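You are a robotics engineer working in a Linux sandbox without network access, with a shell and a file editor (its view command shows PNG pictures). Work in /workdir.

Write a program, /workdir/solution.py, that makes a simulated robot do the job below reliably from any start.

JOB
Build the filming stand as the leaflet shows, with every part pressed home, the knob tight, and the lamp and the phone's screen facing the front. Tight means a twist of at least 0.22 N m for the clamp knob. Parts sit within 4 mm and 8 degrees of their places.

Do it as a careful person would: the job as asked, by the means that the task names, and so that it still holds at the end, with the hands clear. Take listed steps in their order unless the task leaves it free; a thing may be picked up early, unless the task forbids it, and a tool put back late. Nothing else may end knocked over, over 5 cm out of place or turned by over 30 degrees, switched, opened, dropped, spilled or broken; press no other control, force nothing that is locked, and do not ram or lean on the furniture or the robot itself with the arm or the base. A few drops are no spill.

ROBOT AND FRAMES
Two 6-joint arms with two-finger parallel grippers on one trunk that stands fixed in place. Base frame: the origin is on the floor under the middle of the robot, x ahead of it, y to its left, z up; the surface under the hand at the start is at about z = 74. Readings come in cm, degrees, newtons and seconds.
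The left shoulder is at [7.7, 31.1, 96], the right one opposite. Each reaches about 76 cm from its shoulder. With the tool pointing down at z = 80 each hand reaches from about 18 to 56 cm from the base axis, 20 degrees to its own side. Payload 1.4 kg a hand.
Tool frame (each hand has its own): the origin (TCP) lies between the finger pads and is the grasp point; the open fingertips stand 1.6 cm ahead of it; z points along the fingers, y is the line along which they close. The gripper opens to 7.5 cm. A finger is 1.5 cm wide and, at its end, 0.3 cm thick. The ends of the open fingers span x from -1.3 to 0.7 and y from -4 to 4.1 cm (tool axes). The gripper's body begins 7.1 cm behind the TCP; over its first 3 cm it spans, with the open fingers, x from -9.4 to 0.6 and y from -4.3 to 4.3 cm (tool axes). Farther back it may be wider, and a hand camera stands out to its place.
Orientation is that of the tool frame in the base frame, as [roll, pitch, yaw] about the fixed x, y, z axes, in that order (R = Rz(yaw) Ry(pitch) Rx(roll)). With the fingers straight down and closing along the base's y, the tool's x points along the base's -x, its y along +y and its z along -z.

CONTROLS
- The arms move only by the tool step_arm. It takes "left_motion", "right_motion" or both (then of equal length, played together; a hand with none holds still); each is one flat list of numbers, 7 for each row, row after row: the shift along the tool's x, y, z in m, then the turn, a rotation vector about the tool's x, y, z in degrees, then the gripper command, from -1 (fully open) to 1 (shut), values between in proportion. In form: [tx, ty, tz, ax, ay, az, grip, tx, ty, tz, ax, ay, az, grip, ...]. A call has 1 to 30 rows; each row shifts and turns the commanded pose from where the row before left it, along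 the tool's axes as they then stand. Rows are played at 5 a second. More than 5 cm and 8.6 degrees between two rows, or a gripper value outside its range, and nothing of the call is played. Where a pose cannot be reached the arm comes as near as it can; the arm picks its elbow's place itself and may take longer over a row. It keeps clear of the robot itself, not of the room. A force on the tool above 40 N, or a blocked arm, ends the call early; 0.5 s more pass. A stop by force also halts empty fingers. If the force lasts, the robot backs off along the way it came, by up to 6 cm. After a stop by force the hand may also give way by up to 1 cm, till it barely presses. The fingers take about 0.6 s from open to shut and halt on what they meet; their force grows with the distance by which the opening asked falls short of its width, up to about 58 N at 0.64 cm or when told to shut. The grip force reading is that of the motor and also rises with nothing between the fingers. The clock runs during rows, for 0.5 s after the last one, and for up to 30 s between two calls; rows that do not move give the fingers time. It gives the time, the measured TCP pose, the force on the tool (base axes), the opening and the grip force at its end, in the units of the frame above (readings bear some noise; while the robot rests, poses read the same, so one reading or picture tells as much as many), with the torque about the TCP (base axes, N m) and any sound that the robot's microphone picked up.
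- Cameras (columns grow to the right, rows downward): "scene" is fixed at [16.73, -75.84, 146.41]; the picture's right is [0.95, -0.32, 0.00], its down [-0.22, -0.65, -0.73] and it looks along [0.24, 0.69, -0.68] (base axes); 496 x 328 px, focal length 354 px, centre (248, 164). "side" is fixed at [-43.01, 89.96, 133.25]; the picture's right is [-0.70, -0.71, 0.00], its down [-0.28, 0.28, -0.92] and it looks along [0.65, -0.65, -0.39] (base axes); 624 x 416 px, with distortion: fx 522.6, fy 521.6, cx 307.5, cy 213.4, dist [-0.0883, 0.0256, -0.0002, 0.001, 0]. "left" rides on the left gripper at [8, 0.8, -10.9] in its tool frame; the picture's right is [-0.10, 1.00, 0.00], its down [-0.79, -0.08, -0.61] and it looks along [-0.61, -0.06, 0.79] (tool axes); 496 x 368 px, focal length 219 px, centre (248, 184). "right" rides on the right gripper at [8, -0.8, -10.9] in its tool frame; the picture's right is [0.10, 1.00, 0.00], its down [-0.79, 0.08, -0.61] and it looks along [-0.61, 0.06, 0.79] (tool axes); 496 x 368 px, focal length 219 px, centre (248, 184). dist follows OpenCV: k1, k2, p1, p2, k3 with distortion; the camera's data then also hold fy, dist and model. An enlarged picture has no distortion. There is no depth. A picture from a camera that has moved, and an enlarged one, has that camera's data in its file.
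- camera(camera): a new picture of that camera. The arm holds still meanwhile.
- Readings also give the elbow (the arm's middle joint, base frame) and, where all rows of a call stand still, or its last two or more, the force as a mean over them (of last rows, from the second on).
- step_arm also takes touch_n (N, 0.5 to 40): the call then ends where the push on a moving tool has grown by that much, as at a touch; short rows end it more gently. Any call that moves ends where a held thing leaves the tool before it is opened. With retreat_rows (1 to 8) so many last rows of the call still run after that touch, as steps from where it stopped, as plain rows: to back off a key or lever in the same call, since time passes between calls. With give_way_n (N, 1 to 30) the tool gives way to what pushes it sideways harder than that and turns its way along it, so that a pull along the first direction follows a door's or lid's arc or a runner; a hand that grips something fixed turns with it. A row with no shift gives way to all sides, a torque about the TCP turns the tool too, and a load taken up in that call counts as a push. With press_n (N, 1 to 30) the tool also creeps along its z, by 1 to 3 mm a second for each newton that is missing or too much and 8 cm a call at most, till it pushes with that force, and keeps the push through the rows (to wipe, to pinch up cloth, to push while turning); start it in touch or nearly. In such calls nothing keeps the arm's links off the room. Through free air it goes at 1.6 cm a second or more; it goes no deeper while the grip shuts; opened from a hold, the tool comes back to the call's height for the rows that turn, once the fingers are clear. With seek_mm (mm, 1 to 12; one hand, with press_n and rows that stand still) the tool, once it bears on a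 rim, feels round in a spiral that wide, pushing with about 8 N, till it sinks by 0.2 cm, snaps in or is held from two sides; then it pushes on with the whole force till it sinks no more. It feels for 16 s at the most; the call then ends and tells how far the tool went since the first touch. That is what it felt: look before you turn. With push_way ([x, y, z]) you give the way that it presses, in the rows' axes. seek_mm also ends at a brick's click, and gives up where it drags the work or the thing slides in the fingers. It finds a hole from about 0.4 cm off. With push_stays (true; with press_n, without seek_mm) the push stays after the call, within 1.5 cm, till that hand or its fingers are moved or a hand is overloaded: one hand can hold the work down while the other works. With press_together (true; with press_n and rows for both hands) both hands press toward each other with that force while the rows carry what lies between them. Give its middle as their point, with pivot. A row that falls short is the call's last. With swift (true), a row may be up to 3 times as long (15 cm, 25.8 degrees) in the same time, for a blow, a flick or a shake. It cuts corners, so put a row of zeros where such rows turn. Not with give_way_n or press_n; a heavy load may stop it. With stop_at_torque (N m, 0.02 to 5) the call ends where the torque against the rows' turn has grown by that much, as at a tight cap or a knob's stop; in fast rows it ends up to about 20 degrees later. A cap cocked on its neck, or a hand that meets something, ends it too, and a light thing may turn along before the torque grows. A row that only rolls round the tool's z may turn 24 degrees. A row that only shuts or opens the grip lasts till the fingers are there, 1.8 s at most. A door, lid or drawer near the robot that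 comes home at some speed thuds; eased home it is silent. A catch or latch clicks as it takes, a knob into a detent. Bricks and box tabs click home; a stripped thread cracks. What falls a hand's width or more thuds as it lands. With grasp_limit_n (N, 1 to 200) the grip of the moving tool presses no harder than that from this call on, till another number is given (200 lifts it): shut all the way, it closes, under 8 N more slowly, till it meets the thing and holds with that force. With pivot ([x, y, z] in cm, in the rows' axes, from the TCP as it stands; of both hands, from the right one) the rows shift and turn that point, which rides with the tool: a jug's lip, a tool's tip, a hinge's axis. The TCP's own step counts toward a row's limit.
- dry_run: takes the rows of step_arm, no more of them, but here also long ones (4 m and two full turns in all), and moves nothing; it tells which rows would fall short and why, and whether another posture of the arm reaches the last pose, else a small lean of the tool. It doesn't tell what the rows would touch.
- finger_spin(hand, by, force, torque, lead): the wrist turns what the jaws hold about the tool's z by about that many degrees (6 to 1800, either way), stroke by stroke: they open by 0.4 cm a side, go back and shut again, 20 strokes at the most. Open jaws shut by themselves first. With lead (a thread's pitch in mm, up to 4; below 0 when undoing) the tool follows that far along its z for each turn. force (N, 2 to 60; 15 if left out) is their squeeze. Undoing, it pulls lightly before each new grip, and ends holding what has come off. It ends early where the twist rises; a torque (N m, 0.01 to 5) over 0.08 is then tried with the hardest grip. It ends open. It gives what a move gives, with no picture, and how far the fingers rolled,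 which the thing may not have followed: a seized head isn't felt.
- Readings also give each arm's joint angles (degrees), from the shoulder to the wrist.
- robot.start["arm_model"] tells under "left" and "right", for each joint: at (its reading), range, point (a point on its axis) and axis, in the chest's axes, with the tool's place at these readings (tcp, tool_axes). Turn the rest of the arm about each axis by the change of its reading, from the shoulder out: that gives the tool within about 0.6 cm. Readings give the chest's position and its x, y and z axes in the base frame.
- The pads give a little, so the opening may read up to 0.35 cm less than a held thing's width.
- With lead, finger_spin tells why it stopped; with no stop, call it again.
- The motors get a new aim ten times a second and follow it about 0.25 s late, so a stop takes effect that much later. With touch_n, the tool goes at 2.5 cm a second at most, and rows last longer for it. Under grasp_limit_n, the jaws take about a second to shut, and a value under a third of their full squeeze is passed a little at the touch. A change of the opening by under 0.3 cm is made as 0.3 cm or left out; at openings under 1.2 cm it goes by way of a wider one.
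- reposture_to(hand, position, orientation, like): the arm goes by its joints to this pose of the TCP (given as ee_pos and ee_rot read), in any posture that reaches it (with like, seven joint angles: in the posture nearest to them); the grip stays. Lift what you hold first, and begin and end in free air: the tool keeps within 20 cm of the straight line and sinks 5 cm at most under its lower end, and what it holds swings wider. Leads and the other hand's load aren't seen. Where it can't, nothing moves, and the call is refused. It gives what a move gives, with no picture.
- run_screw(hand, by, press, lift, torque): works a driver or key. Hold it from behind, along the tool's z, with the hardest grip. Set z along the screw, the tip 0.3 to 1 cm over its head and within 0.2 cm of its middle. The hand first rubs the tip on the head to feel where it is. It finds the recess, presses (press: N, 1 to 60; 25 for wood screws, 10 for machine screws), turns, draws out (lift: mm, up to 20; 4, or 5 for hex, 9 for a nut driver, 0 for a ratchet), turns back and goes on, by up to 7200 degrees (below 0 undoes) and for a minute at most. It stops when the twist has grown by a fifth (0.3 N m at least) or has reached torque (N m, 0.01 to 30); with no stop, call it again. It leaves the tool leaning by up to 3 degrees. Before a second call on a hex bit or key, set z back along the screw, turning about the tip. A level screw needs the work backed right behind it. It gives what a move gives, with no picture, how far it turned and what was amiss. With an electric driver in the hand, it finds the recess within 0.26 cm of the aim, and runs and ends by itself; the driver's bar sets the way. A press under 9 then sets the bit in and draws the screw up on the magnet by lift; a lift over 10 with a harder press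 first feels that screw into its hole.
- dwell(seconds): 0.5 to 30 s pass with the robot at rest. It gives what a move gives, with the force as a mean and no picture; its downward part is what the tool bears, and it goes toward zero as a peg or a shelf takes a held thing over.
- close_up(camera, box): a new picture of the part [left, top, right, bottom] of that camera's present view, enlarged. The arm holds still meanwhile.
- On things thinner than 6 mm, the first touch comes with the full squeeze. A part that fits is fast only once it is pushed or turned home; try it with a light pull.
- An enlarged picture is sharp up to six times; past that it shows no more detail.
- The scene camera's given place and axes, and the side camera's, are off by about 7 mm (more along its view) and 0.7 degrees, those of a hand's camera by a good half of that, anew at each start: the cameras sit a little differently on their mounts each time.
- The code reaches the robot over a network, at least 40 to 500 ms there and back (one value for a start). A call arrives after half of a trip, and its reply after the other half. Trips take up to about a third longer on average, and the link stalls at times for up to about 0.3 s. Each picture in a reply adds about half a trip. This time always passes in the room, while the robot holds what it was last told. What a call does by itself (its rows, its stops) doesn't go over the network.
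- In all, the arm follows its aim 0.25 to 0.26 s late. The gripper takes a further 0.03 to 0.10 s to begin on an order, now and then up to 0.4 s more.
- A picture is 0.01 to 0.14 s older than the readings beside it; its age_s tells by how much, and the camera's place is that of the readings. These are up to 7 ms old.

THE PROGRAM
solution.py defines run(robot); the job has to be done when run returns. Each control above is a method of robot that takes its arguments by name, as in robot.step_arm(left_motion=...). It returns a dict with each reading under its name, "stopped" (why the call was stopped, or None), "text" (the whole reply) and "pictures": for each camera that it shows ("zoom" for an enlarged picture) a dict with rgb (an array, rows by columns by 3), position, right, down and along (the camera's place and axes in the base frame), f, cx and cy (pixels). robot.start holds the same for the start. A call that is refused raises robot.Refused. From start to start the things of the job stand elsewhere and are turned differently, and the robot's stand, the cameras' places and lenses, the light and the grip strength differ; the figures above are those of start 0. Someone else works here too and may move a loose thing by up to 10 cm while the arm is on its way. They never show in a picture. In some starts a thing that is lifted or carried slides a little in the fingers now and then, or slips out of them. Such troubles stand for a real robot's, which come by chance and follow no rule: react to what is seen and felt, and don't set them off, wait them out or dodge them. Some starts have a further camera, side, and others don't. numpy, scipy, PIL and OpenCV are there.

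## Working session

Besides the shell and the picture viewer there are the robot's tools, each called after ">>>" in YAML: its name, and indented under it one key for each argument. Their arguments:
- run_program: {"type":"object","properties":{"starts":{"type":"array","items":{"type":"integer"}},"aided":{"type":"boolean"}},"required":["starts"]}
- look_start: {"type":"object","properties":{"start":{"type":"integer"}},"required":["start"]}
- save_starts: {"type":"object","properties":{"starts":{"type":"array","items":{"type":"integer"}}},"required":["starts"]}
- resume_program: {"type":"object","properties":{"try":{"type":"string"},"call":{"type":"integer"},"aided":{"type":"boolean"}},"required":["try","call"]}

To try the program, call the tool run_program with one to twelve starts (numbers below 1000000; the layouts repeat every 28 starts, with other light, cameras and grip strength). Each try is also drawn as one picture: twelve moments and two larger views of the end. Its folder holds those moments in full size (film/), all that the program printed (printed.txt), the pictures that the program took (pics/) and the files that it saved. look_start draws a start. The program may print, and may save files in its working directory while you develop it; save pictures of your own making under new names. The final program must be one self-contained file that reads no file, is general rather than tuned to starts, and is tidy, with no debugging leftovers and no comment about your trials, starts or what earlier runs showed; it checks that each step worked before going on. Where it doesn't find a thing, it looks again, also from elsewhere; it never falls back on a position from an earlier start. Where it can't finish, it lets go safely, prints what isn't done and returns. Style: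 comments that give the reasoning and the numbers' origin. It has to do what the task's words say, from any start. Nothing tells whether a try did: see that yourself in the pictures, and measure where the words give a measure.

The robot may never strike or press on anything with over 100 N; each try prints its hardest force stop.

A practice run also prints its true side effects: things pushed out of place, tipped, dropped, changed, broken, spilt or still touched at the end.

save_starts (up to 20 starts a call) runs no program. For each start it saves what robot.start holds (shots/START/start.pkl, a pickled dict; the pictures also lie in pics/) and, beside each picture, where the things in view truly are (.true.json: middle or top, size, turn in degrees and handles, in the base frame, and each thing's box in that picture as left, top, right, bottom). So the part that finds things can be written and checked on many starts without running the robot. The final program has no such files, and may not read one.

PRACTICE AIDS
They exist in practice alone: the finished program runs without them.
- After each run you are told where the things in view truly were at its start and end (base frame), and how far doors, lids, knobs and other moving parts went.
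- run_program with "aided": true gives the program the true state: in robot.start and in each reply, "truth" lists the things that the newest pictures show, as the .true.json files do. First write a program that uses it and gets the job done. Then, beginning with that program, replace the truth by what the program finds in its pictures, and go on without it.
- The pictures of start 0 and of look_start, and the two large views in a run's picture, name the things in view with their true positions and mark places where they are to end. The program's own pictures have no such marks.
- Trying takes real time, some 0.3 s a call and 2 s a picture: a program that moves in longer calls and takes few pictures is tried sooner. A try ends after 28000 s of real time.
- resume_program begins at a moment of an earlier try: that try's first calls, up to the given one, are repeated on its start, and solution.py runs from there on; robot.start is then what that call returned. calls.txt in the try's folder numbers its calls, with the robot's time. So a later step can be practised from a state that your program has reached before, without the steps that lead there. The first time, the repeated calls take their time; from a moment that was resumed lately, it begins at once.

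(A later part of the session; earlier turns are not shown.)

```bash
cd /workdir && ls -la && wc -l src/*.py dev/*.py
```

```text
total 64
drwxr-xr-x  9 agent agent 4096 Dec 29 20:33 .
drwxr-xr-x 22 root  root  4096 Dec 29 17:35 ..
drwxr-xr-x  3 agent agent 4096 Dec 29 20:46 dev
-rwxr-xr-x  1 agent agent  305 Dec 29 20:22 l2
-rwxr-xr-x  1 agent agent  155 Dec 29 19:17 lg
drwxr-xr-x  2 agent agent 4096 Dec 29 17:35 pics
-rwxr-xr-x  1 agent agent  142 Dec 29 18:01 py
drwxr-xr-x 49 agent agent 4096 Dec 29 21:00 runs
-rwxr-xr-x  1 agent agent  207 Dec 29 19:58 s2
drwxr-xr-x 30 agent agent 4096 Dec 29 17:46 shots
-rwxr-xr-x  1 agent agent  223 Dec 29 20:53 sj
-rw-r--r--  1 agent agent  100 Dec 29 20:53 solution.py
drwxr-xr-x  3 agent agent 4096 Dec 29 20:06 src
drwxr-xr-x  3 agent agent 4096 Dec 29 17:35 start0
drwxr-xr-x  2 agent agent 4096 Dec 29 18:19 v
   261 src/a_geom.py
   196 src/b_vision.py
    88 src/c_kinematics.py
   173 src/d_parts.py
   111 src/e_belief.py
   181 src/f_arm.py
   246 src/g_bench.py
   420 src/h_plan.py
   360 src/i_search.py
     6 src/j_scout.py
   280 src/k_job.py
    48 dev/aid.py
    15 dev/crop.py
    30 dev/cstat.py
    18 dev/dbg.py
    46 dev/dimfit.py
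    71 dev/exp.py
    33 dev/fd2.py
    31 dev/fitdims.py
    31 dev/gt.py
    73 dev/harness.py
    86 dev/k0.py
    10 dev/load.py
    35 dev/mklay.py
    12 dev/mont.py
    33 dev/offline.py
    30 dev/parts0.py
    12 dev/s1.py
    27 dev/s2.py
    43 dev/simjob.py
    23 dev/sites.py
    24 dev/sites2.py
    17 dev/sites3.py
    26 dev/sites4.py
     8 dev/t5.py
    13 dev/t6.py
    20 dev/t7.py
    11 dev/t8.py
    16 dev/t9.py
    14 dev/tl.py
    20 dev/trunk.py
     5 dev/tv.py
  3203 total
```

```bash
cd /workdir && cat src/a_geom.py src/b_vision.py
```

```text
import functools
import itertools
import math

import cv2
import numpy as np
from scipy.spatial import ConvexHull, cKDTree

cv2.setNumThreads(1)

# --------------------------------------------------------------------------------------
# Rigid motions. Lengths are in cm, angles in degrees unless a name says otherwise.
# --------------------------------------------------------------------------------------
X, Y, Z = np.eye(3)


def unit(v):
    return v / np.maximum(np.linalg.norm(v, axis=-1, keepdims=True), 1e-12)


def norm(v):
    return float(np.linalg.norm(v))


def rot(vector):
    """Rotation matrix of a rotation vector in radians."""
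    return cv2.Rodrigues(np.asarray(vector, float))[0]


def rotations(vectors):
    """Rotation matrices of many rotation vectors (radians)."""
    K = cross(np.eye(3), unit(vectors)[:, None])
    angle = np.linalg.norm(vectors, axis=1)[:, None, None]
    return np.eye(3) + np.sin(angle) * K + (1 - np.cos(angle)) * K @ K


def rotvec(R):
    """Rotation vector (radians) of a matrix; exact for small angles too."""
    skew = np.array([R[2, 1] - R[1, 2], R[0, 2] - R[2, 0], R[1, 0] - R[0, 1]]) / 2
    if norm(skew) < 1e-3 and np.trace(R) > 0:
        return skew
    return cv2.Rodrigues(np.ascontiguousarray(R, float))[0].ravel()


def pose(R=np.eye(3), p=(0, 0, 0)):
    T = np.eye(4)
    T[:3, :3], T[:3, 3] = R, p
    return T


def shift(x=0.0, y=0.0, z=0.0):
    return pose(p=(x, y, z))


def turn(axis, degrees):
    return pose(rot(np.asarray(axis, float) * math.radians(degrees)))


def inv(T):
    return np.linalg.inv(T)


def apply(T, points):
    """Points moved by one pose, or by each of many."""
    return np.asarray(points) @ np.swapaxes(T[..., :3, :3], -1, -2) + (T[:3, 3] if T.ndim == 2 else T[..., None, :3, 3])


def nudge(T, twist):
    """T shifted by twist[:3] and turned about its own origin by twist[3:] (outer axes, radians)."""
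    return pose(rot(twist[3:]) @ T[:3, :3], T[:3, 3] + twist[:3])


def between(A, B):
    """The twist for which nudge(A, twist) is B."""
    return np.r_[B[:3, 3] - A[:3, 3], rotvec(B[:3, :3] @ A[:3, :3].T)]


def apart(A, B):
    """Distance and angle between two poses."""
    twist = between(A, B)
    return norm(twist[:3]), math.degrees(norm(twist[3:]))


def slide(A, B, count):
    """Poses from A to B on a straight line, both ends included."""
    twist = between(A, B)
    return np.array([nudge(A, twist * k / count) for k in range(count + 1)])


def about(point, motion):
    """A motion given round the origin, carried out round another point."""
    return shift(*point) @ motion @ shift(*-np.asarray(point, float))


def swing(a, b):
    """The shortest turn that takes direction a to direction b."""
    axis = cross(a, b)
    axis = axis if norm(axis) > 1e-6 else cross(a, X if abs(a[0]) < 0.9 else Y)
    return pose(rot(unit(axis) * math.atan2(norm(cross(a, b)), a @ b)))


def lever(arm):
    """Turns a twist about one point into the same twist about a point that much further on."""
    L = np.eye(6)
    L[:3, 3:] = cross(np.eye(3), np.asarray(arm, float)).T
    return L


def heading(v):
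    return math.degrees(math.atan2(v[1], v[0]))


def cross(a, b):
    return a[..., [1, 2, 0]] * b[..., [2, 0, 1]] - a[..., [2, 0, 1]] * b[..., [1, 2, 0]]


def spread(*sigmas):
    """Covariance of a twist from three sigmas in cm and three in degrees."""
    return np.diag(np.r_[sigmas[:3], np.radians(sigmas[3:])] ** 2)


# --------------------------------------------------------------------------------------
# Shapes: unions of convex solids, with points along their edges to match in pictures.
# --------------------------------------------------------------------------------------
class Solid:
    """The convex hull of some corners, with a colour and the radius of its rounded edges."""

    def __init__(self, corners, colour, radius=0.0):
        self.corners, self.colour, self.radius = np.asarray(corners, float), colour, radius
        hull = ConvexHull(self.corners)
        self.planes = hull.equations[np.unique(hull.equations.round(4) + 0.0, axis=0, return_index=True)[1]]
        self.edges, self.triangles = [], list(zip(self.corners[hull.simplices], hull.equations[:, :3]))
        for i, (facet, others) in enumerate(zip(hull.simplices, hull.neighbors)):
            for k, j in enumerate(others):
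                n1, n2 = hull.equations[i, :3], hull.equations[j, :3]
                if i < j and n1 @ n2 < 0.9995:
                    self.edges.append((*self.corners[np.delete(facet, k)], n1, n2))


def box(wide, deep, z0, z1, colour, at=(0, 0), radius=0.0):
    return [Solid([(at[0] + i * wide / 2, at[1] + j * deep / 2, z)
                   for i in (-1, 1) for j in (-1, 1) for z in (z0, z1)], colour, radius)]


def walls(outer, inner, z0, z1, colour, at=(0, 0)):
    """Four mitred walls round a rectangular hole."""
    ring = [(-1, -1), (1, -1), (1, 1), (-1, 1), (-1, -1)]
    return [Solid([(at[0] + i * w / 2, at[1] + j * d / 2, z) for i, j in pair for w, d in (outer, inner)
                   for z in (z0, z1)], colour) for pair in zip(ring, ring[1:])]


def lathe(profile, colour, at=(0, 0), sides=24):
    """A convex body of revolution from (radius, height) pairs."""
    angles = (np.arange(sides) + 0.5) * 2 * math.pi / sides
    return [Solid([(at[0] + r * math.cos(a), at[1] + r * math.sin(a), z) for r, z in profile for a in angles], colour)]


def moved(solids, T):
    return [Solid(apply(T, s.corners), s.colour, s.radius) for s in solids]


def surface(solids, spacing):
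    """Points on the outside of some solids, their normals and their colours; corners and edges come first."""
    rows = []
    for index, solid in enumerate(solids):
        for corners, normal in solid.triangles:
            n = math.ceil(1.5 * np.linalg.norm(corners - corners[[1, 2, 0]], axis=1).max() / spacing)
            weights = np.array([(i, j, n - i - j) for i in range(n + 1) for j in range(n + 1 - i)]) / n
            points = weights @ corners
            faces = (np.abs(points @ solid.planes[:, :3].T + solid.planes[:, 3]) < 1e-3).sum(1)
            rows.append(np.c_[points, np.tile(np.r_[normal, index], (len(points), 1)), np.minimum(faces, 3)])
    rows = np.vstack(rows)
    rows = rows[np.argsort(-rows[:, 7], kind="stable")]
    for solid in solids:
        rows = rows[((rows[:, :3] + 0.01 * rows[:, 3:6]) @ solid.planes[:, :3].T + solid.planes[:, 3]).max(1) > 1e-3]
    tree, covered, keep = cKDTree(rows[:, :3]), np.zeros(len(rows), bool), []
    for i in range(len(rows)):
        if not covered[i]:
            keep.append(i)
            covered[tree.query_ball_point(rows[i, :3], 0.75 * spacing)] = True
    return rows[keep, :3], rows[keep, 3:6], np.array([solids[int(i)].colour for i in rows[keep, 6]])


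class Shape:
    def __init__(self, solids, step=0.12):
        """step: the spacing of the edge points, or None for a shape that only hides or blocks."""
        self.solids, self.step = solids, step
        self.planes = np.vstack([s.planes for s in solids])
        self.first = np.cumsum([0] + [len(s.planes) for s in solids[:-1]])
        self.corners = np.vstack([s.corners for s in solids])
        self.low, self.high = self.corners.min(0), self.corners.max(0)
        self.middle = (self.low + self.high) / 2
        self.reach = float(np.linalg.norm(self.corners - self.middle, axis=1).max())
        if step:
            self._sample_edges()

    def depths(self, points):
        """Signed distance (a lower bound outside) of each point to each solid."""
        return np.maximum.reduceat(points @ self.planes[:, :3].T + self.planes[:, 3], self.first, axis=-1)

    def distance(self, points):
        return self.depths(points).min(-1)

    def _sample_edges(self):
        rows = []
        for index, solid in enumerate(self.solids):
            for a, b, n1, n2 in solid.edges:
                length = norm(b - a)
                margin = min(solid.radius + 0.3 * self.step, length / 2)
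                count = max(1, round((length - 2 * margin) / self.step))
                for t in margin + (np.arange(count) + 0.5) / count * (length - 2 * margin):
                    rows.append(np.r_[a + (b - a) * t / length, (b - a) / length, n1, n2, solid.radius, index])
        rows = np.array(rows)
        # An edge of one solid is an edge of the whole only where the material round it
        # is neither all solid nor a flat face of one colour.
        point, along, n1 = rows[:, :3], rows[:, 3:6], rows[:, 6:9]
        angles = (np.arange(16) + 0.37) * math.pi / 8
        ring = point[:, None] + 0.012 * (np.cos(angles)[:, None] * n1[:, None]
                                         + np.sin(angles)[:, None] * cross(along, n1)[:, None])
        inside = self.depths(ring) < 0
        filled = inside.any(2).sum(1)
        own = inside[np.arange(len(rows)), :, rows[:, 13].astype(int)].sum(1)
        colours = np.array([s.colour for s in self.solids])
        mixed = (inside.any(1) & (colours[None] != colours[rows[:, 13].astype(int), None])).any(1)
        rows = rows[(filled < 16) & ((filled != 8) | (own == filled) | mixed)]
        joined = (self.depths(rows[:, :3]) < 0.005).sum(1) > 1
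        # Where solids meet, the edge is sharp and its own two faces say nothing of what is seen.
        rows[joined, 12] = 0
        self.point, self.along, self.n1, self.n2 = rows[:, :3], rows[:, 3:6], rows[:, 6:9], rows[:, 9:12]
        self.radius, self.joined = rows[:, 12], joined
        self.colour = colours[rows[:, 13].astype(int)]
        self.crease = (self.n1 * self.n2).sum(1) < 0.87

    def hides(self, points, eye, slack=0.03):
        """Which points have this shape between them and the eye (all in the shape's frame)."""
        ray = eye - points
        length = np.linalg.norm(ray, axis=1, keepdims=True)
        height = points @ self.planes[:, :3].T + self.planes[:, 3]
        slope = (ray / length) @ self.planes[:, :3].T
        slope[np.abs(slope) < 1e-9] = 1e-9
        t = -height / slope
        enter = np.maximum.reduceat(np.where(slope < 0, t, -1e9), self.first, axis=1)
        leave = np.minimum.reduceat(np.where(slope > 0, t, 1e9), self.first, axis=1)
        return (np.minimum(leave, length) - np.maximum(enter, 0) > slack).any(1)

    def outline(self, eye, stride=1):
        """Edge points seen from the eye: places, directions, outward normals of the silhouette, indices."""
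        i = np.arange(0, len(self.point), stride)
        sight = eye - self.point[i]
        front1, front2 = (sight * self.n1[i]).sum(1) > 0, (sight * self.n2[i]).sum(1) > 0
        rim = front1 != front2
        keep = rim | (front1 & self.crease[i] & (self.radius[i] < 0.15))
        i, sight, rim = i[keep], sight[keep], rim[keep]
        keep = ~self.hides(self.point[i], eye)
        i, sight, rim = i[keep], sight[keep], rim[keep]
        mean = self.n1[i] + self.n2[i]
        out = unit(cross(self.along[i], sight))
        out *= np.where((out * mean).sum(1) < 0, -1, 1)[:, None]
        # A rounded edge shows as the silhouette of a cylinder that lies inside the sharp corner.
        points = self.point[i] + self.radius[i, None] * (np.where(rim[:, None], out, unit(mean)) - mean)
        return points, self.along[i], out * (rim & ~self.joined[i])[:, None], i
from a_geom import *

# --------------------------------------------------------------------------------------
# Pictures, and fitting a shape's edges to them.
# --------------------------------------------------------------------------------------
class View:
    """A picture with its pinhole data and the camera's pose."""

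    def __init__(self, picture, camera, covers=(), balls=()):
        self.rgb = picture["rgb"]
        self.f, self.centre = picture["f"], np.array([picture["cx"], picture["cy"]]) - 0.5
        self.size = np.array(self.rgb.shape[1::-1])
        self.camera = camera
        self.covers = list(covers)  # (shape, pose in the camera's frame) of the hand and its load
        self.balls = balls          # (centre, radius) of the arms' links

    def project(self, points):
        local = apply(inv(self.camera), points)
        return local[..., :2] / np.maximum(local[..., 2:], 0.5) * self.f + self.centre

    def ground(self, pixels, height):
        """Where the pixels' rays meet level planes."""
        rays = np.concatenate([(pixels - self.centre) / self.f, np.ones(pixels.shape[:-1] + (1,))], -1) @ self.camera[:3, :3].T
        return self.camera[:3, 3] + rays * ((height - self.camera[2, 3]) / np.minimum(rays[..., 2], -0.02))[..., None]

    def holds(self, pixels, margin=3):
        return ((pixels > margin) & (pixels < self.size - 1 - margin)).all(-1)

    @functools.lru_cache(8)
    def smooth(self, sigma):
        return cv2.GaussianBlur(self.rgb.astype(np.float32), (0, 0), sigma)

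    def sample(self, pixels, sigma):
        grid = np.asarray(pixels, np.float32)
        return cv2.remap(self.smooth(sigma), grid[..., 0], grid[..., 1], cv2.INTER_LINEAR,
                         borderMode=cv2.BORDER_REPLICATE)

    def unhidden(self, points, others):
        """Which points lie in the picture and behind neither the hand nor the other things."""
        eye = self.camera[:3, 3]
        seen = self.holds(self.project(points)) & ((points - eye) @ self.camera[:3, 2] > 2)
        for centre, radius in self.balls:
            seen &= ((np.linalg.norm(cross(unit(points - eye), centre - eye), axis=1) > radius)
                     | ((points - eye) @ (centre - eye) < (centre - eye) @ (centre - eye)))
        for shape, T in [(s, self.camera @ T) for s, T in self.covers] + list(others):
            rays = points[seen] - eye
            middle = apply(T, shape.middle) - eye
            near = np.flatnonzero(seen)[np.linalg.norm(cross(unit(rays), middle), axis=1) < shape.reach]
            if len(near):
                back = inv(T)
                seen[near] = ~shape.hides(apply(back, points[near]), apply(back, eye), 0.1)
        return seen


class Edges:
    """For the edge points of posed shapes in one view: the picture's edges that lie across them."""

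    PEAKS = 5

    def __init__(self, view, items, others, search, gap):
        """search: how far to look to either side (pixels); gap: spacing of the points (pixels)."""
        self.view = view
        eye = view.camera[:3, 3]
        parts = []
        for k, (shape, T) in enumerate(items):
            scale = view.f / max(norm(apply(T, shape.middle) - eye), 5)
            points, along, out, index = shape.outline(apply(inv(T), eye), max(1, round(gap / scale / shape.step)))
            points = apply(T, points)
            seen = view.unhidden(points, list(others) + items[:k] + items[k + 1:])
            dark = np.isin(shape.colour[index], ("black", "dark"))
            parts.append(np.c_[points, along @ T[:3, :3].T, out @ T[:3, :3].T, dark, np.full(len(index), k), index][seen])
        rows = np.vstack(parts)
        pixels = view.project(rows[:, :3])
        tangent = view.project(rows[:, :3] + 0.01 * rows[:, 3:6]) - pixels
        # Edges that run almost along the line of sight are too short to measure.
        keep = np.linalg.norm(tangent, axis=1) * np.linalg.norm(rows[:, :3] - eye, axis=1) > 0.003 * view.f
        rows, self.pixels, tangent = rows[keep], pixels[keep], unit(tangent[keep])
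        self.points, self.item, self.index = rows[:, :3], rows[:, 10].astype(int), rows[:, 11].astype(int)
        self.normal = tangent[:, ::-1] * (1, -1)
        self.count = len(rows)
        if self.count:
            outward = ((view.project(self.points + 0.01 * rows[:, 6:9]) - self.pixels) * self.normal).sum(1)
            self.rim = np.abs(rows[:, 6:9]).sum(1) > 0
            self._find(tangent, np.sign(outward) * rows[:, 9], search, gap)

    def _find(self, tangent, brighter, search, gap):
        pitch = 1 if search <= 30 else 2
        steps = np.arange(-int(search / pitch) - 2, int(search / pitch) + 3) * pitch
        line = self.pixels[:, None] + steps[:, None] * self.normal[:, None]
        sigma = 0.8 * pitch
        # Three parallel lines average the grain away along the edge.
        colours = sum(self.view.sample(line + k * min(gap / 3, 2.5) * tangent[:, None], sigma) for k in (-1, 0, 1)) / 3
        slope = colours[:, 2:] - colours[:, :-2]
        size = np.sqrt((slope ** 2).mean(2))
        left, mid, right = size[:, :-2], size[:, 1:-1], size[:, 2:]
        # An edge counts in full when it stands well above the grain and above 6 % of the brightness.
        floor = 2.5 * np.percentile(size, 35) + 0.06 * colours[:, 2:-2].mean(2)
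        strength = mid ** 2 / (mid ** 2 + floor ** 2) * ((mid > left) & (mid >= right))
        # Sharpening puts a faint fringe beside every strong edge.
        strength *= np.minimum(1, (mid / (0.5 * cv2.dilate(size, np.ones((1, 7), np.uint8))[:, 1:-1] + 1e-6)) ** 2)
        strength *= self.view.holds(line[:, 2:-2], 1)
        # A black part's silhouette is seldom brighter than what lies behind it.
        strength *= np.where(slope[:, 1:-1].sum(2) * brighter[:, None] < 0, 0.4, 1)
        place = steps[2:-2] + pitch * 0.5 * (left - right) / np.minimum(left - 2 * mid + right, -1e-6)
        best = np.argsort(-strength, axis=1)[:, :max(self.PEAKS, int(search / 4))]
        self.strength = np.take_along_axis(strength, best, 1)
        self.offset = np.where(self.strength > 0, np.take_along_axis(place, best, 1), 1e3)

    def jacobian(self, pivot):
        """Pixels that each point moves across its edge for a twist about the pivot."""
        view = self.view
        local = apply(inv(view.camera), self.points)
        across = np.c_[self.normal, -(self.normal * local[:, :2]).sum(1) / local[:, 2]] * (view.f / local[:, 2:])
        across = across @ view.camera[:3, :3].T
        return np.c_[across, cross(self.points - pivot, across)]


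def match(offset, strength, moved, sigma):
    """Weight and residual of the picture edge that best explains each point."""
    residual = offset - moved[:, None]
    weight = strength * np.exp(-0.5 * (residual / sigma[:, None]) ** 2)
    best = weight.argmax(1)[:, None]
    return np.take_along_axis(weight, best, 1)[:, 0], np.take_along_axis(residual, best, 1)[:, 0]


class Fit:
    """A fitted pose, with its covariance, the pictures' share of the information, and its support."""

    def __init__(self, T, cov, information, support, count):
        self.T, self.cov, self.information, self.support, self.count = T, cov, information, support, count


RANDOM = np.random.default_rng(1)


def explore(J, offset, strength, mean, cov, blur):
    """The twist under the prior that puts most points on edges, by sampling ever closer round the best."""
    pick = RANDOM.permutation(len(J))[:260]
    J, offset, strength, blur = J[pick], offset[pick], strength[pick], blur[pick]
    root, precision = np.linalg.cholesky(cov), np.linalg.inv(cov)
    swing = np.linalg.norm(J @ root, axis=1)
    rows = np.arange(len(J))
    leaders = np.array([np.zeros(6), mean])
    for scale, count, keep in ((1.0, 700, 10), (0.4, 500, 6), (0.15, 300, 1)):
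        sigma = np.maximum(0.3 * scale * swing, blur)
        cell = sigma / 1.5
        grid = np.arange(-40, 41)[None, :, None] * cell[:, None, None]
        table = (strength[:, None] * np.exp(-0.5 * ((grid - offset[:, None]) / sigma[:, None, None]) ** 2)).max(2)
        trials = leaders[np.arange(count) % len(leaders)]
        trials[len(leaders):] += scale * RANDOM.standard_normal((count - len(leaders), 6)) @ root.T
        cells = np.clip(np.rint(trials @ J.T / cell), -40, 40).astype(int) + 40
        score = table[rows, cells].mean(1) - 0.004 * (((trials - mean) @ precision) * (trials - mean)).sum(1)
        leaders = trials[np.argsort(-score)[:keep]]
    return leaders[0]


def fit(views, items, T0, cov, others=(), start=None, rounds=3, wide=True):
    """Fit the pose of a rigid group of (shape, pose in the group) to views; prior T0 with covariance cov.

    wide: search the whole prior first; otherwise only descend from the start.
    """
    T = T0 if start is None else start
    precision = np.linalg.inv(cov)
    root = np.linalg.cholesky(cov)
    extent = max(norm(apply(P, s.middle)) + s.reach for s, P in items)
    doubt = math.sqrt(np.trace(cov[:3, :3])) + 0.6 * extent * math.sqrt(np.trace(cov[3:, 3:]))
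    result = Fit(T, cov, np.zeros((6, 6)), 0.0, 0)
    for stage in range(rounds):
        searching = wide and stage == 0
        found = []
        for view in views:
            scale = view.f / max(min(norm(apply(T @ P, s.middle) - view.camera[:3, 3]) for s, P in items), 8)
            search = np.clip(2 * doubt * scale, 8, 90) if searching else np.clip(0.25 * scale, 6, 14)
            edges = Edges(view, [(s, T @ P) for s, P in items], others, search, 4 if scale < 15 else 6)
            if edges.count:
                # The shapes are true to about 0.2 mm, and an edge is found to about 0.7 pixels.
                found.append((edges, np.full(edges.count, math.hypot(0.7, 0.02 * scale))))
        if sum(e.count for e, _ in found) < 8:
            return Fit(T, cov, np.zeros((6, 6)), 0.0, 0)
        J = np.vstack([e.jacobian(T[:3, 3]) for e, _ in found])
        peaks = max(e.offset.shape[1] for e, _ in found)
        offset, strength = (np.vstack([np.pad(getattr(e, name), ((0, 0), (0, peaks - e.offset.shape[1]))) for e, _ in found])
                            for name in ("offset", "strength"))
        blur = np.concatenate([b for _, b in found])
        mean = between(T, T0)
        twist = explore(J, offset, strength, mean, cov, 1.5 * blur) if searching else np.zeros(6)
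        # Neighbouring points share their errors, so many points count as some 40 independent ones.
        share = min(1.0, 40 * len(found) ** 0.5 / len(J))
        for widen in (3, 3, 2, 2, 1.5, 1.5, 1.5) if stage < rounds - 1 else (2, 1.5, 1.5, 1.5, 1.5):
            weight, residual = match(offset, strength, J @ twist, widen * blur)
            weighted = J.T * (share * weight / (0.6 * blur) ** 2)
            information = weighted @ J
            twist = twist + np.linalg.solve(information + precision, weighted @ residual + precision @ (mean - twist))
        T = nudge(T, twist)
        result = Fit(T, np.linalg.inv(information + precision), information, float(weight.mean()), len(J))
    return result
```

```bash
cd /workdir && cat src/c_kinematics.py src/d_parts.py src/e_belief.py
```

```text
from b_vision import *

# --------------------------------------------------------------------------------------
# The arms' geometry, from robot.start["arm_model"]. Both arms are alike once joints 1, 5
# and 6 of the left one are counted the other way round, and joint 5 from its middle.
# --------------------------------------------------------------------------------------
SIDES = {"left": 1, "right": -1}
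FOOT, SHOULDER, UPPER_ARM, FOREARM, WRIST, TOOL = (6, 30, 96), 2.0, 26.4, (-6.0, 24.5), 7.4, (4.4, 16.62)
LINKS = [shift(SHOULDER), shift(z=UPPER_ARM), shift(FOREARM[0], 0, FOREARM[1]), shift(z=WRIST), np.eye(4),
         shift(TOOL[0], 0, TOOL[1])]
AXES = (2, 1, 1, 1, 0, 2)
# Joint 1 and joint 3 are held to less than their range: clear of the trunk and of the stretched elbow.
LOW, HIGH = np.array([-110, -60, 28, -88, -88, -118.0]), np.array([110, 110, 170, 88, 88, 118.0])


def foot(side):
    return np.array(FOOT, float) * (1, SIDES[side], 1)


def chain(q, side):
    """Frames of the six links and of the tool, for one row of joint angles or many."""
    q = np.radians(q)
    T, frames = pose(p=foot(side)), []
    for j, (axis, link) in enumerate(zip(AXES, LINKS)):
        a, b = (axis + 1) % 3, (axis + 2) % 3
        joint = np.tile(np.eye(4), q.shape[:-1] + (1, 1))
        joint[..., a, a] = joint[..., b, b] = np.cos(q[..., j])
        joint[..., b, a] = np.sin(q[..., j])
        joint[..., a, b] = -joint[..., b, a]
        frames.append(T @ joint)
        T = frames[-1] @ link
    return np.stack(frames + [T], -3)


def forward(q, side):
    return chain(q, side)[..., 6, :, :]


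def inverse(T, side):
    """Joint angles for one tool pose or many (elbow up); a pose too far off gives a straight elbow."""
    wrist = T[..., :3, 3] - T[..., :3, 0] * TOOL[0] - T[..., :3, 2] * TOOL[1] - foot(side)
    q1 = np.arctan2(wrist[..., 1], wrist[..., 0])
    c, s = np.cos(q1)[..., None], np.sin(q1)[..., None]
    radial, sideways = c * T[..., 0, :3] + s * T[..., 1, :3], c * T[..., 1, :3] - s * T[..., 0, :3]
    pitch = np.arctan2(radial[..., 2], T[..., 2, 2]) % (2 * math.pi)
    r = np.hypot(wrist[..., 0], wrist[..., 1]) - SHOULDER - WRIST * np.sin(pitch)
    z = wrist[..., 2] - WRIST * np.cos(pitch)
    fore = math.hypot(*FOREARM)
    bend = np.arccos(np.clip((r * r + z * z - UPPER_ARM ** 2 - fore ** 2) / (2 * UPPER_ARM * fore), -1, 1))
    q2 = np.arctan2(r, z) - np.arctan2(fore * np.sin(bend), UPPER_ARM + fore * np.cos(bend))
    q3 = bend - math.atan2(*FOREARM)
    q5, q6 = -np.arcsin(np.clip(sideways[..., 2], -1, 1)), np.arctan2(sideways[..., 0], sideways[..., 1])
    return np.degrees(np.stack([q1, q2, q3, pitch - q2 - q3, q5, q6], -1))


def leeway(q):
    """Degrees left to the nearest joint limit; below zero, the pose is out of reach."""
    return np.minimum(q - LOW, HIGH - q).min(-1)


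def joint_axes(frames):
    return np.stack([frames[..., j, :3, axis] for j, axis in enumerate(AXES)], -2)


def joint_twists(frames, point):
    """Columns: the twist about the point that one degree of each joint gives."""
    axes = joint_axes(frames)
    return np.c_[cross(axes, point - frames[:6, :3, 3]), axes].T * math.pi / 180


def torques(frames, point, force):
    """N m on each joint from a force (N) at a point."""
    return (joint_axes(frames) * cross(point[..., None, :] - frames[..., :6, :3, 3], np.asarray(force, float))).sum(-1) / 100


def gravity_torques(frames, load=0.0):
    """N m on each joint, from rough link masses (link, centre, kg) and a load at the TCP."""
    masses = [(1, (0, 0, 13), 1.3), (2, (-5, 0, 12), 1.0), (3, (0, 0, 6), 0.5), (6, (-3, 0, -12), 0.9), (6, (0, 0, 0), load)]
    return sum(torques(frames, frames[..., link, :3, :] @ np.r_[centre, 1], -9.81 * mass * Z) * (np.arange(6) <= link)
               for link, centre, mass in masses)


def euler_pose(position, angles):
    return shift(*position) @ turn(Z, angles[2]) @ turn(Y, angles[1]) @ turn(X, angles[0])


def euler_angles(T):
    return np.degrees([math.atan2(T[2, 1], T[2, 2]), -math.asin(T[2, 0]), math.atan2(T[1, 0], T[0, 0])])
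from c_kinematics import *

# --------------------------------------------------------------------------------------
# The kit. Sizes are measured from enlarged pictures, to about 0.2 mm. Each thing's frame has
# its origin in the middle of its underside, z up as it sits in the stand, the front at -y.
# --------------------------------------------------------------------------------------
TABLE, BOARD = 74.0, 74.6  # heights of the table top and of the work board on it
PAD = 0.7                  # the middle of a grip lies this far ahead of the TCP, 0.8 cm from the fingertips


class Kind:
    """A sort of thing: its look, a plainer body for clearance, and how it can rest and be held.

    turns: its symmetry about z. rests: the directions of its own that can point down, of which
    the first few (steady) are safe to put it down on. grips: (middle, closing axis, width, cost).
    """

    def __init__(self, name, solids, body=None, turns=1, rests=(-Z,), steady=1, grips=(), mass=0.03, squeeze=200):
        self.name, self.turns, self.grips, self.mass, self.squeeze = name, turns, grips, mass, squeeze
        size = np.ptp(np.vstack([s.corners for s in solids]), axis=0).max()
        self.shape, self.body = Shape(solids, 0.12 if size < 30 else 0.5), Shape(body or solids, None)
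        self.symmetries = np.array([turn(Z, 360 * k / turns) for k in range(turns)])
        self.rests = [swing(unit(np.array(down, float)), -Z) for down in rests]
        self.rests = [shift(*-apply(R, self.shape.middle)[:2], -apply(R, self.shape.corners)[:, 2].min()) @ R
                      for R in self.rests]
        self.steady = self.rests[:steady]

    def probes(self):
        return surface(self.body.solids, max(0.6, self.body.reach / 9))[0]

    def skin(self):
        return surface(self.body.solids, 0.4)[0]


def both_ways(middle, width, cost=0.0):
    return [(middle, X, width, cost), (middle, Y, width, cost)]


def all_round(height, width):
    return [((0, 0, height), turn(Z, angle)[:3, 0], width, 0.0) for angle in range(0, 180, 15)]


def stand_arm(name, length, colour):
    bar = box(length - 2.89, 1.76, 0, 1.57, colour, ((length + 0.51) / 2, 0))
    return Kind(name, walls((3.39, 3.39), (2.11, 2.11), 0, 2, colour) + bar
                + walls((2.38, 2.38), (1.29, 1.29), 0, 1.99, colour, (length, 0)),
                box(3.4, 3.4, 0, 2, colour) + bar + box(2.4, 2.4, 0, 2, colour, (length, 0)),
                rests=[-Z, Z, (0.5 / length, 1, 0), (0.5 / length, -1, 0)], steady=4,
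                grips=[((0, 0, 1.25), Y, 3.4, 0), ((3.9, 0, 1.15), Y, 1.76, 1.5), ((3.9, 0, 0.8), Z, 1.57, 3),
                       ((length, 0, 1.25), Y, 2.4, 4)])


def holed(wide, deep, holes):
    """A wooden block with the mouths of its holes (x, y, width, depth) drawn on top."""
    return box(wide, deep, 0, 2.2, "wood") + [box(w, d, 2.2, 2.21, "hole", (x, y))[0] for x, y, w, d in holes]


PEG = box(1.19, 1.19, 0, 1.4, "black", radius=0.05)
SOCKET, FRAME = (0, 2.5), (6.8, -3.4)

BASE = Kind("base", box(20, 14, 0, 1.2, "dark", radius=0.2) + walls((3.78, 3.78), (2.1, 2.1), 1.2, 3.4, "dark", SOCKET)
            + walls((3.8, 5.6), (3.2, 5.0), 1.2, 1.79, "dark", FRAME) + box(6.05, 1.82, 1.2, 1.22, "white", (-5.49, -5.4)),
            box(20, 14, 0, 1.2, "dark") + box(3.8, 3.8, 1.2, 3.4, "dark", SOCKET) + box(3.8, 5.6, 1.2, 1.8, "dark", FRAME),
            grips=both_ways((*SOCKET, 2.4), 3.8), mass=1.2)
REMOTE = Kind("shutter remote", box(3.0, 4.8, 0, 1.56, "white", radius=0.28) + lathe([(0.91, 1.56), (0.91, 1.6)], "red"),
              box(3.0, 4.8, 0, 1.6, "white"), turns=2, rests=[-Z, X, Z], steady=2,
              grips=[((0, 0, 1.55), X, 3.0, 0), ((0, 0, 1.55), Y, 4.8, 0.5), ((0, 0, 1.1), X, 3.0, 0.5)])
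COLUMN = Kind("column", box(1.95, 1.95, 0, 2.2, "metal") + box(3.17, 3.17, 2.2, 2.56, "metal")
              + box(1.95, 1.95, 2.56, 13.78, "metal") + lathe([(0.4, 13.78), (0.4, 15.6)], "metal", sides=12),
              box(1.96, 1.96, 0, 15.6, "metal") + box(3.2, 3.2, 2.2, 2.6, "metal"),
              turns=4, rests=[(1, 0, 0.054), -Z], mass=0.15,
              grips=[g for z, cost in ((1.1, 1.5), (4, 0.8), (6, 0.3), (8, 0), (10, 0.2), (12.4, 0.6)) for g in both_ways((0, 0, z), 2.0, cost)])
SLEEVE = Kind("sleeve", walls((3.17, 3.17), (2.11, 2.11), 0, 1.8, "black"), box(3.2, 3.2, 0, 1.8, "black"),
              turns=4, rests=[-Z, X], grips=both_ways((0, 0, 1.2), 3.2))
SHORT_ARM, LONG_ARM = stand_arm("short arm", 7.5, "red"), stand_arm("long arm", 11.5, "blue")
MEDIUM_ARM = stand_arm("medium arm", 8.0, "yellow")
KNOB = Kind("clamp knob", lathe([(1.76, 0), (1.82, 0.3), (1.82, 1.6), (1.7, 1.96)], "black")
            + lathe([(0.45, -0.01), (0.45, 0)], "hole", sides=12),
            lathe([(1.87, 0), (1.87, 2.0)], "black", sides=12), turns=24, rests=[-Z, X, Z], steady=2, grips=all_round(1.2, 3.6))
CRADLE = Kind("cradle", PEG + box(15.6, 1.78, 1.4, 1.73, "light") + walls((15.6, 1.78), (15.0, 1.01), 1.73, 3.39, "light"),
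              PEG + box(15.6, 1.8, 1.4, 3.4, "light"), turns=2, rests=[Y, Z], mass=0.05,
              grips=[((x, 0, 2.6), Y, 1.8, (x / 4) ** 2) for x in (0, -2.5, 2.5, -5, 5, -6.8, 6.8)]
              + [((x, 0, 2.4), Z, 2.0, (x / 4) ** 2) for x in (-2.6, 2.6, -3.8, 3.8, -5.5, 5.5)])
LAMP = Kind("lamp", PEG + box(2.18, 2.18, 1.4, 2.0, "black", radius=0.08) + box(6.4, 1.94, 2.0, 6.6, "black", radius=0.3)
            + box(5.8, 0.04, 2.28, 6.29, "led", (0, -0.99)),
            PEG + box(2.2, 2.2, 1.4, 2.0, "black") + box(6.4, 2.0, 2.0, 6.6, "black"),
            rests=[(0, 1, 0.02), (0, -1, 0.02), X, -X, Z], steady=2, mass=0.08,
            grips=[((0, 0, 4.6), Y, 2.0, 0), ((0, 0, 5.5), Y, 2.0, 0.2), ((0, 0, 4.3), X, 6.4, 0.6), ((0, 0, 5.2), X, 6.4, 0.7),
                   ((0, 0, 3.2), X, 6.4, 0.7), ((2.2, 0, 4.3), Z, 4.6, 1.2), ((-2.2, 0, 4.3), Z, 4.6, 1.2), ((0, 0, 1.7), X, 2.2, 1.5)])
MICROPHONE = Kind("microphone", PEG + box(2.2, 2.2, 1.4, 2.59, "black", radius=0.08)
                  + lathe([(0.8, 2.59), (0.8, 5.95), (0.65, 6.1)], "metal"),
                  PEG + box(2.2, 2.2, 1.4, 2.6, "black") + lathe([(0.85, 2.6), (0.85, 6.1)], "metal", sides=8),
                  turns=4, rests=[(1, 0, 0.088)],
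                  grips=both_ways((0, 0, 2.3), 2.2) + both_ways((0, 0, 1.9), 2.2, 0.3) + both_ways((0, 0, 4.0), 1.6, 0.4)
                  + both_ways((0, 0, 5.1), 1.6, 0.6))
PHONE = Kind("phone", box(14.8, 0.88, 0, 7.1, "purple", radius=0.35) + box(14.1, 0.02, 0.35, 6.75, "black", (0, -0.45)),
             box(14.8, 0.9, 0, 7.1, "purple"), rests=[Y, -Y], steady=0, mass=0.19,
             grips=[((x, 0, z), Y, 0.9, (x / 2.5) ** 2 + 0.2 * (z < 5)) for x in (0, -2, 2, -4, 4) for z in (5.4, 4.0)])
WINDSCREEN = Kind("windscreen", lathe([(1.48, 0), (1.645, 0.6), (1.645, 2.8), (1.31, 3.59), (0.59, 4.0)], "orange"),
                  lathe([(1.62, 0), (1.62, 3.2), (1.0, 4.0)], "orange", sides=12), turns=24, rests=[-Z, X], steady=2,
                  grips=all_round(1.3, 3.1) + all_round(2.5, 3.1), mass=0.005, squeeze=12)
PHONE_BLOCK = Kind("phone block", holed(7, 18, [(-2, 0, 1.06, 15.2), (1.8, 0, 1.36, 1.36)]), box(7, 18, 0, 2.2, "wood"))
# The phone hides much of its block, so at first the two are sought as one.
PHONE_IN_BLOCK = Kind("phone in its block", PHONE_BLOCK.shape.solids + box(0.88, 14.8, 2.2, 7.55, "phone", (-2, 0), 0.35))
PARTS_BLOCK = Kind("parts block", holed(11, 19, [(-3, 7, 2.16, 2.16), (3, 0, 1.36, 1.36), (-3, -6, 1.36, 1.36)]),
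                   box(11, 19, 0, 2.2, "wood"))
LEAFLET = Kind("leaflet", box(42, 0.1, 0, 29.7, "white"), box(44, 2, -1, 30.7, "white"), rests=[(0, 0.5, -0.866)])
WORK_BOARD = Kind("work board", box(84, 35, 0, 0.6, "mat"), turns=2)


# --------------------------------------------------------------------------------------
# The hand, in the tool frame, from the description and from pictures of it.
# --------------------------------------------------------------------------------------
def finger(side, opening, tip=1.33, grow=0.0):
    """Two wedges; the tips close a little ahead of the roots."""
    rings = [[(x, side * y, z) for x, y in ((front + grow, inner), (back - grow, inner),
                                             (front + grow, opening / 2 + thick + grow),
                                             (back - grow, opening / 2 + 0.8 * thick + grow))]
             for z, front, back, thick in ((tip, 0.62, -0.5, 0.29), (-1.2, 0.6, -2.9, 0.76), (-5.6, 0.8, -6.6, 2.39))
             for inner in [opening / 2 - 0.035 + 0.05 * (1.33 - z) - grow / 2]]
    return [Solid(rings[0] + rings[1], "black"), Solid(rings[1] + rings[2], "black")]


PALM = (box(10.2, 8.8, -9.5, -7.1, "black", (-4.4, 0)) + lathe([(3.2, -19), (3.2, -9.5)], "black", (-4.4, 0), 8)
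        + box(9.6, 2.4, -13.0, -11.6, "black", (3.3, 0)) + box(3.6, 4.6, -14.2, -10.4, "black", (9.3, 0)))


@functools.lru_cache(None)
def hand_outline(opening, camera):
    """What the hand hides; its own camera is left out when that camera is the one that looks."""
    roots = box(9.3, opening + 4.9, -7.1, -5.6, "black", (-3.85, 0))
    return Shape(finger(1, opening, 1.42, 0.09) + finger(-1, opening, 1.42, 0.09) + roots + PALM[:4 if camera else 2], None)


def hand_probes():
    """Small balls (x, y, z, radius, side) that cover the shut hand; side says which way a ball goes on opening."""
    tip, wedge = finger(1, 0, 1.5, 0.04)
    root = box(9.3, 2.2, -7.1, -5.6, "black", (-3.85, 1.3))
    rows = [np.c_[points * (1, side, 1), np.full(len(points), radius), np.full(len(points), side)]
            for solids, spacing, radius in (([tip], 0.7, 0.0), ([wedge] + root, 1.6, 0.3))
            for points in [surface(solids, spacing)[0]] for side in (1, -1)]
    palm = surface([Solid(s.corners - 0.3 * np.sign(s.corners - s.corners.mean(0)), "black") for s in PALM], 1.6)[0]
    return np.vstack(rows + [np.c_[palm, np.full(len(palm), 0.6), np.zeros(len(palm))]])


HAND = hand_probes()


def hand_points(opening):
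    """The middles of these balls at one opening, or at each of many."""
    return HAND[:, :3] + np.multiply.outer(np.asarray(opening) / 2, np.outer(HAND[:, 4], Y))


# Larger balls (link, centre, radius) for the whole arm; link 6 is the tool.
ARM_BALLS = ([(1, (0, 0, z), 5.0) for z in (2, 9, 16, 24)] + [(2, (-5.5, 0, z), 4.8) for z in (3, 10, 17, 24)]
             + [(3, (0, 0, 6), 4.8), (3, (-4, 0, 7), 4.0)]
             + [(6, centre, radius) for centre, radius in (((-4.4, 0, -15), 4.0), ((-6, 0, -7), 6.0), ((-2, 0, -7), 6.0),
                                                           ((-1, 0, -1.5), 4.2), ((3, 0, -12.3), 2.0), ((9.3, 0, -12.3), 2.8))])
BALL_RADII = np.array([radius for _, _, radius in ARM_BALLS])
LINK_BALLS = sum(link < 6 for link, _, _ in ARM_BALLS)
FINGER_BALL = LINK_BALLS + 3


def arm_balls(frames):
    return np.stack([frames[..., link, :3, :3] @ np.array(centre, float) + frames[..., link, :3, 3]
                     for link, centre, _ in ARM_BALLS], -2)


# The beam, the shoulders and the pole, with the margin that the robot keeps from them (found with dry_run).
TRUNK = Shape(box(32.8, 87, 79.3, 85.9, "black") + box(12, 12, 85, 170, "black")
              + [lathe([(6.2, 85), (6.2, 100)], "black", foot(side)[:2], 12)[0] for side in SIDES], None)
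from d_parts import *

# --------------------------------------------------------------------------------------
# What is known, and how well. The arms read some degrees off and the cameras sit askew, so
# one Kalman filter holds their errors together with the places of all things. Each picture
# then corrects whichever of them is most in doubt.
# --------------------------------------------------------------------------------------
class Belief:
    def __init__(self):
        self.x, self.P = np.zeros(0), np.zeros((0, 0))

    def add(self, cov):
        """New variables; returns their slot."""
        slot = slice(len(self.x), len(self.x) + len(cov))
        self.x, self.P = np.pad(self.x, (0, len(cov))), np.pad(self.P, (0, len(cov)))
        self.P[slot, slot] = cov
        return slot

    def zeros(self):
        return np.zeros((6, len(self.x)))

    def covariance(self, H):
        return H @ self.P @ H.T

    def define(self, slot, H, noise):
        """Let a slot's error be H times the present errors, plus some noise."""
        shared, own = H @ self.P, self.covariance(H) + noise
        self.x[slot], self.P[slot], self.P[:, slot] = 0, shared, shared.T
        self.P[slot, slot] = own

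    def fade(self, slot, keep, cov):
        """Let a slot forget part of its value and tend back to its first covariance."""
        self.x[slot] *= keep
        self.P[slot] *= keep
        self.P[:, slot] *= keep
        self.P[slot, slot] += (1 - keep ** 2) * cov

    def update(self, H, information, evidence, floor):
        """Take in a measurement of H x in information form; it is never trusted beyond the floor."""
        gain = self.P @ H.T @ inv(np.eye(len(H)) + information @ (self.covariance(H) + floor))
        self.x += gain @ evidence
        self.P -= gain @ information @ H @ self.P
        self.P = (self.P + self.P.T) / 2


def turned(T):
    """Carries a twist from a frame's own axes to its parent's."""
    return np.kron(np.eye(2), T[:3, :3])


class Room:
    """The parent of all frames that ride on nothing."""

    def __init__(self):
        self.belief, self.T = Belief(), np.eye(4)

    def jacobian(self, point):
        return self.belief.zeros()


class Frame:
    """A pose in a parent frame, known but for a small twist."""

    def __init__(self, parent, local, cov):
        self.belief, self.parent, self.anchor = parent.belief, parent, local
        self.slot = self.belief.add(cov)

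    @property
    def local(self):
        return nudge(self.anchor, self.belief.x[self.slot])

    @property
    def T(self):
        return self.parent.T @ self.local

    def jacobian(self, point):
        """The twist about a point in the room that each of the filter's variables gives this frame."""
        H = self.parent.jacobian(point)
        H[:, self.slot] += lever(point - self.T[:3, 3]) @ turned(self.parent.T)
        return H

    def reset(self, parent, local, cov):
        """Start anew from a pose in a parent frame."""
        self.parent, self.anchor = parent, local
        self.belief.define(self.slot, self.belief.zeros(), cov)

    def hand_to(self, parent):
        """Ride on another frame from now on, from the same pose and with the same doubts."""
        T = self.T
        H = turned(parent.T).T @ (self.jacobian(T[:3, 3]) - parent.jacobian(T[:3, 3]))
        self.belief.define(self.slot, H, 0)
        self.parent, self.anchor = parent, inv(parent.T) @ T

    def loosen(self, cov):
        """It may have moved in its parent frame by this much."""
        self.belief.P[self.slot, self.slot] += cov


class Thing(Frame):
    def __init__(self, kind, parent, local, cov):
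        super().__init__(parent, local, cov)
        self.kind, self.name = kind, kind.name
        self.checked = False  # seen from near since it last may have moved

    @property
    def middle(self):
        return apply(self.T, self.kind.shape.middle)

    @property
    def corners(self):
        return apply(self.T, self.kind.body.corners)
```

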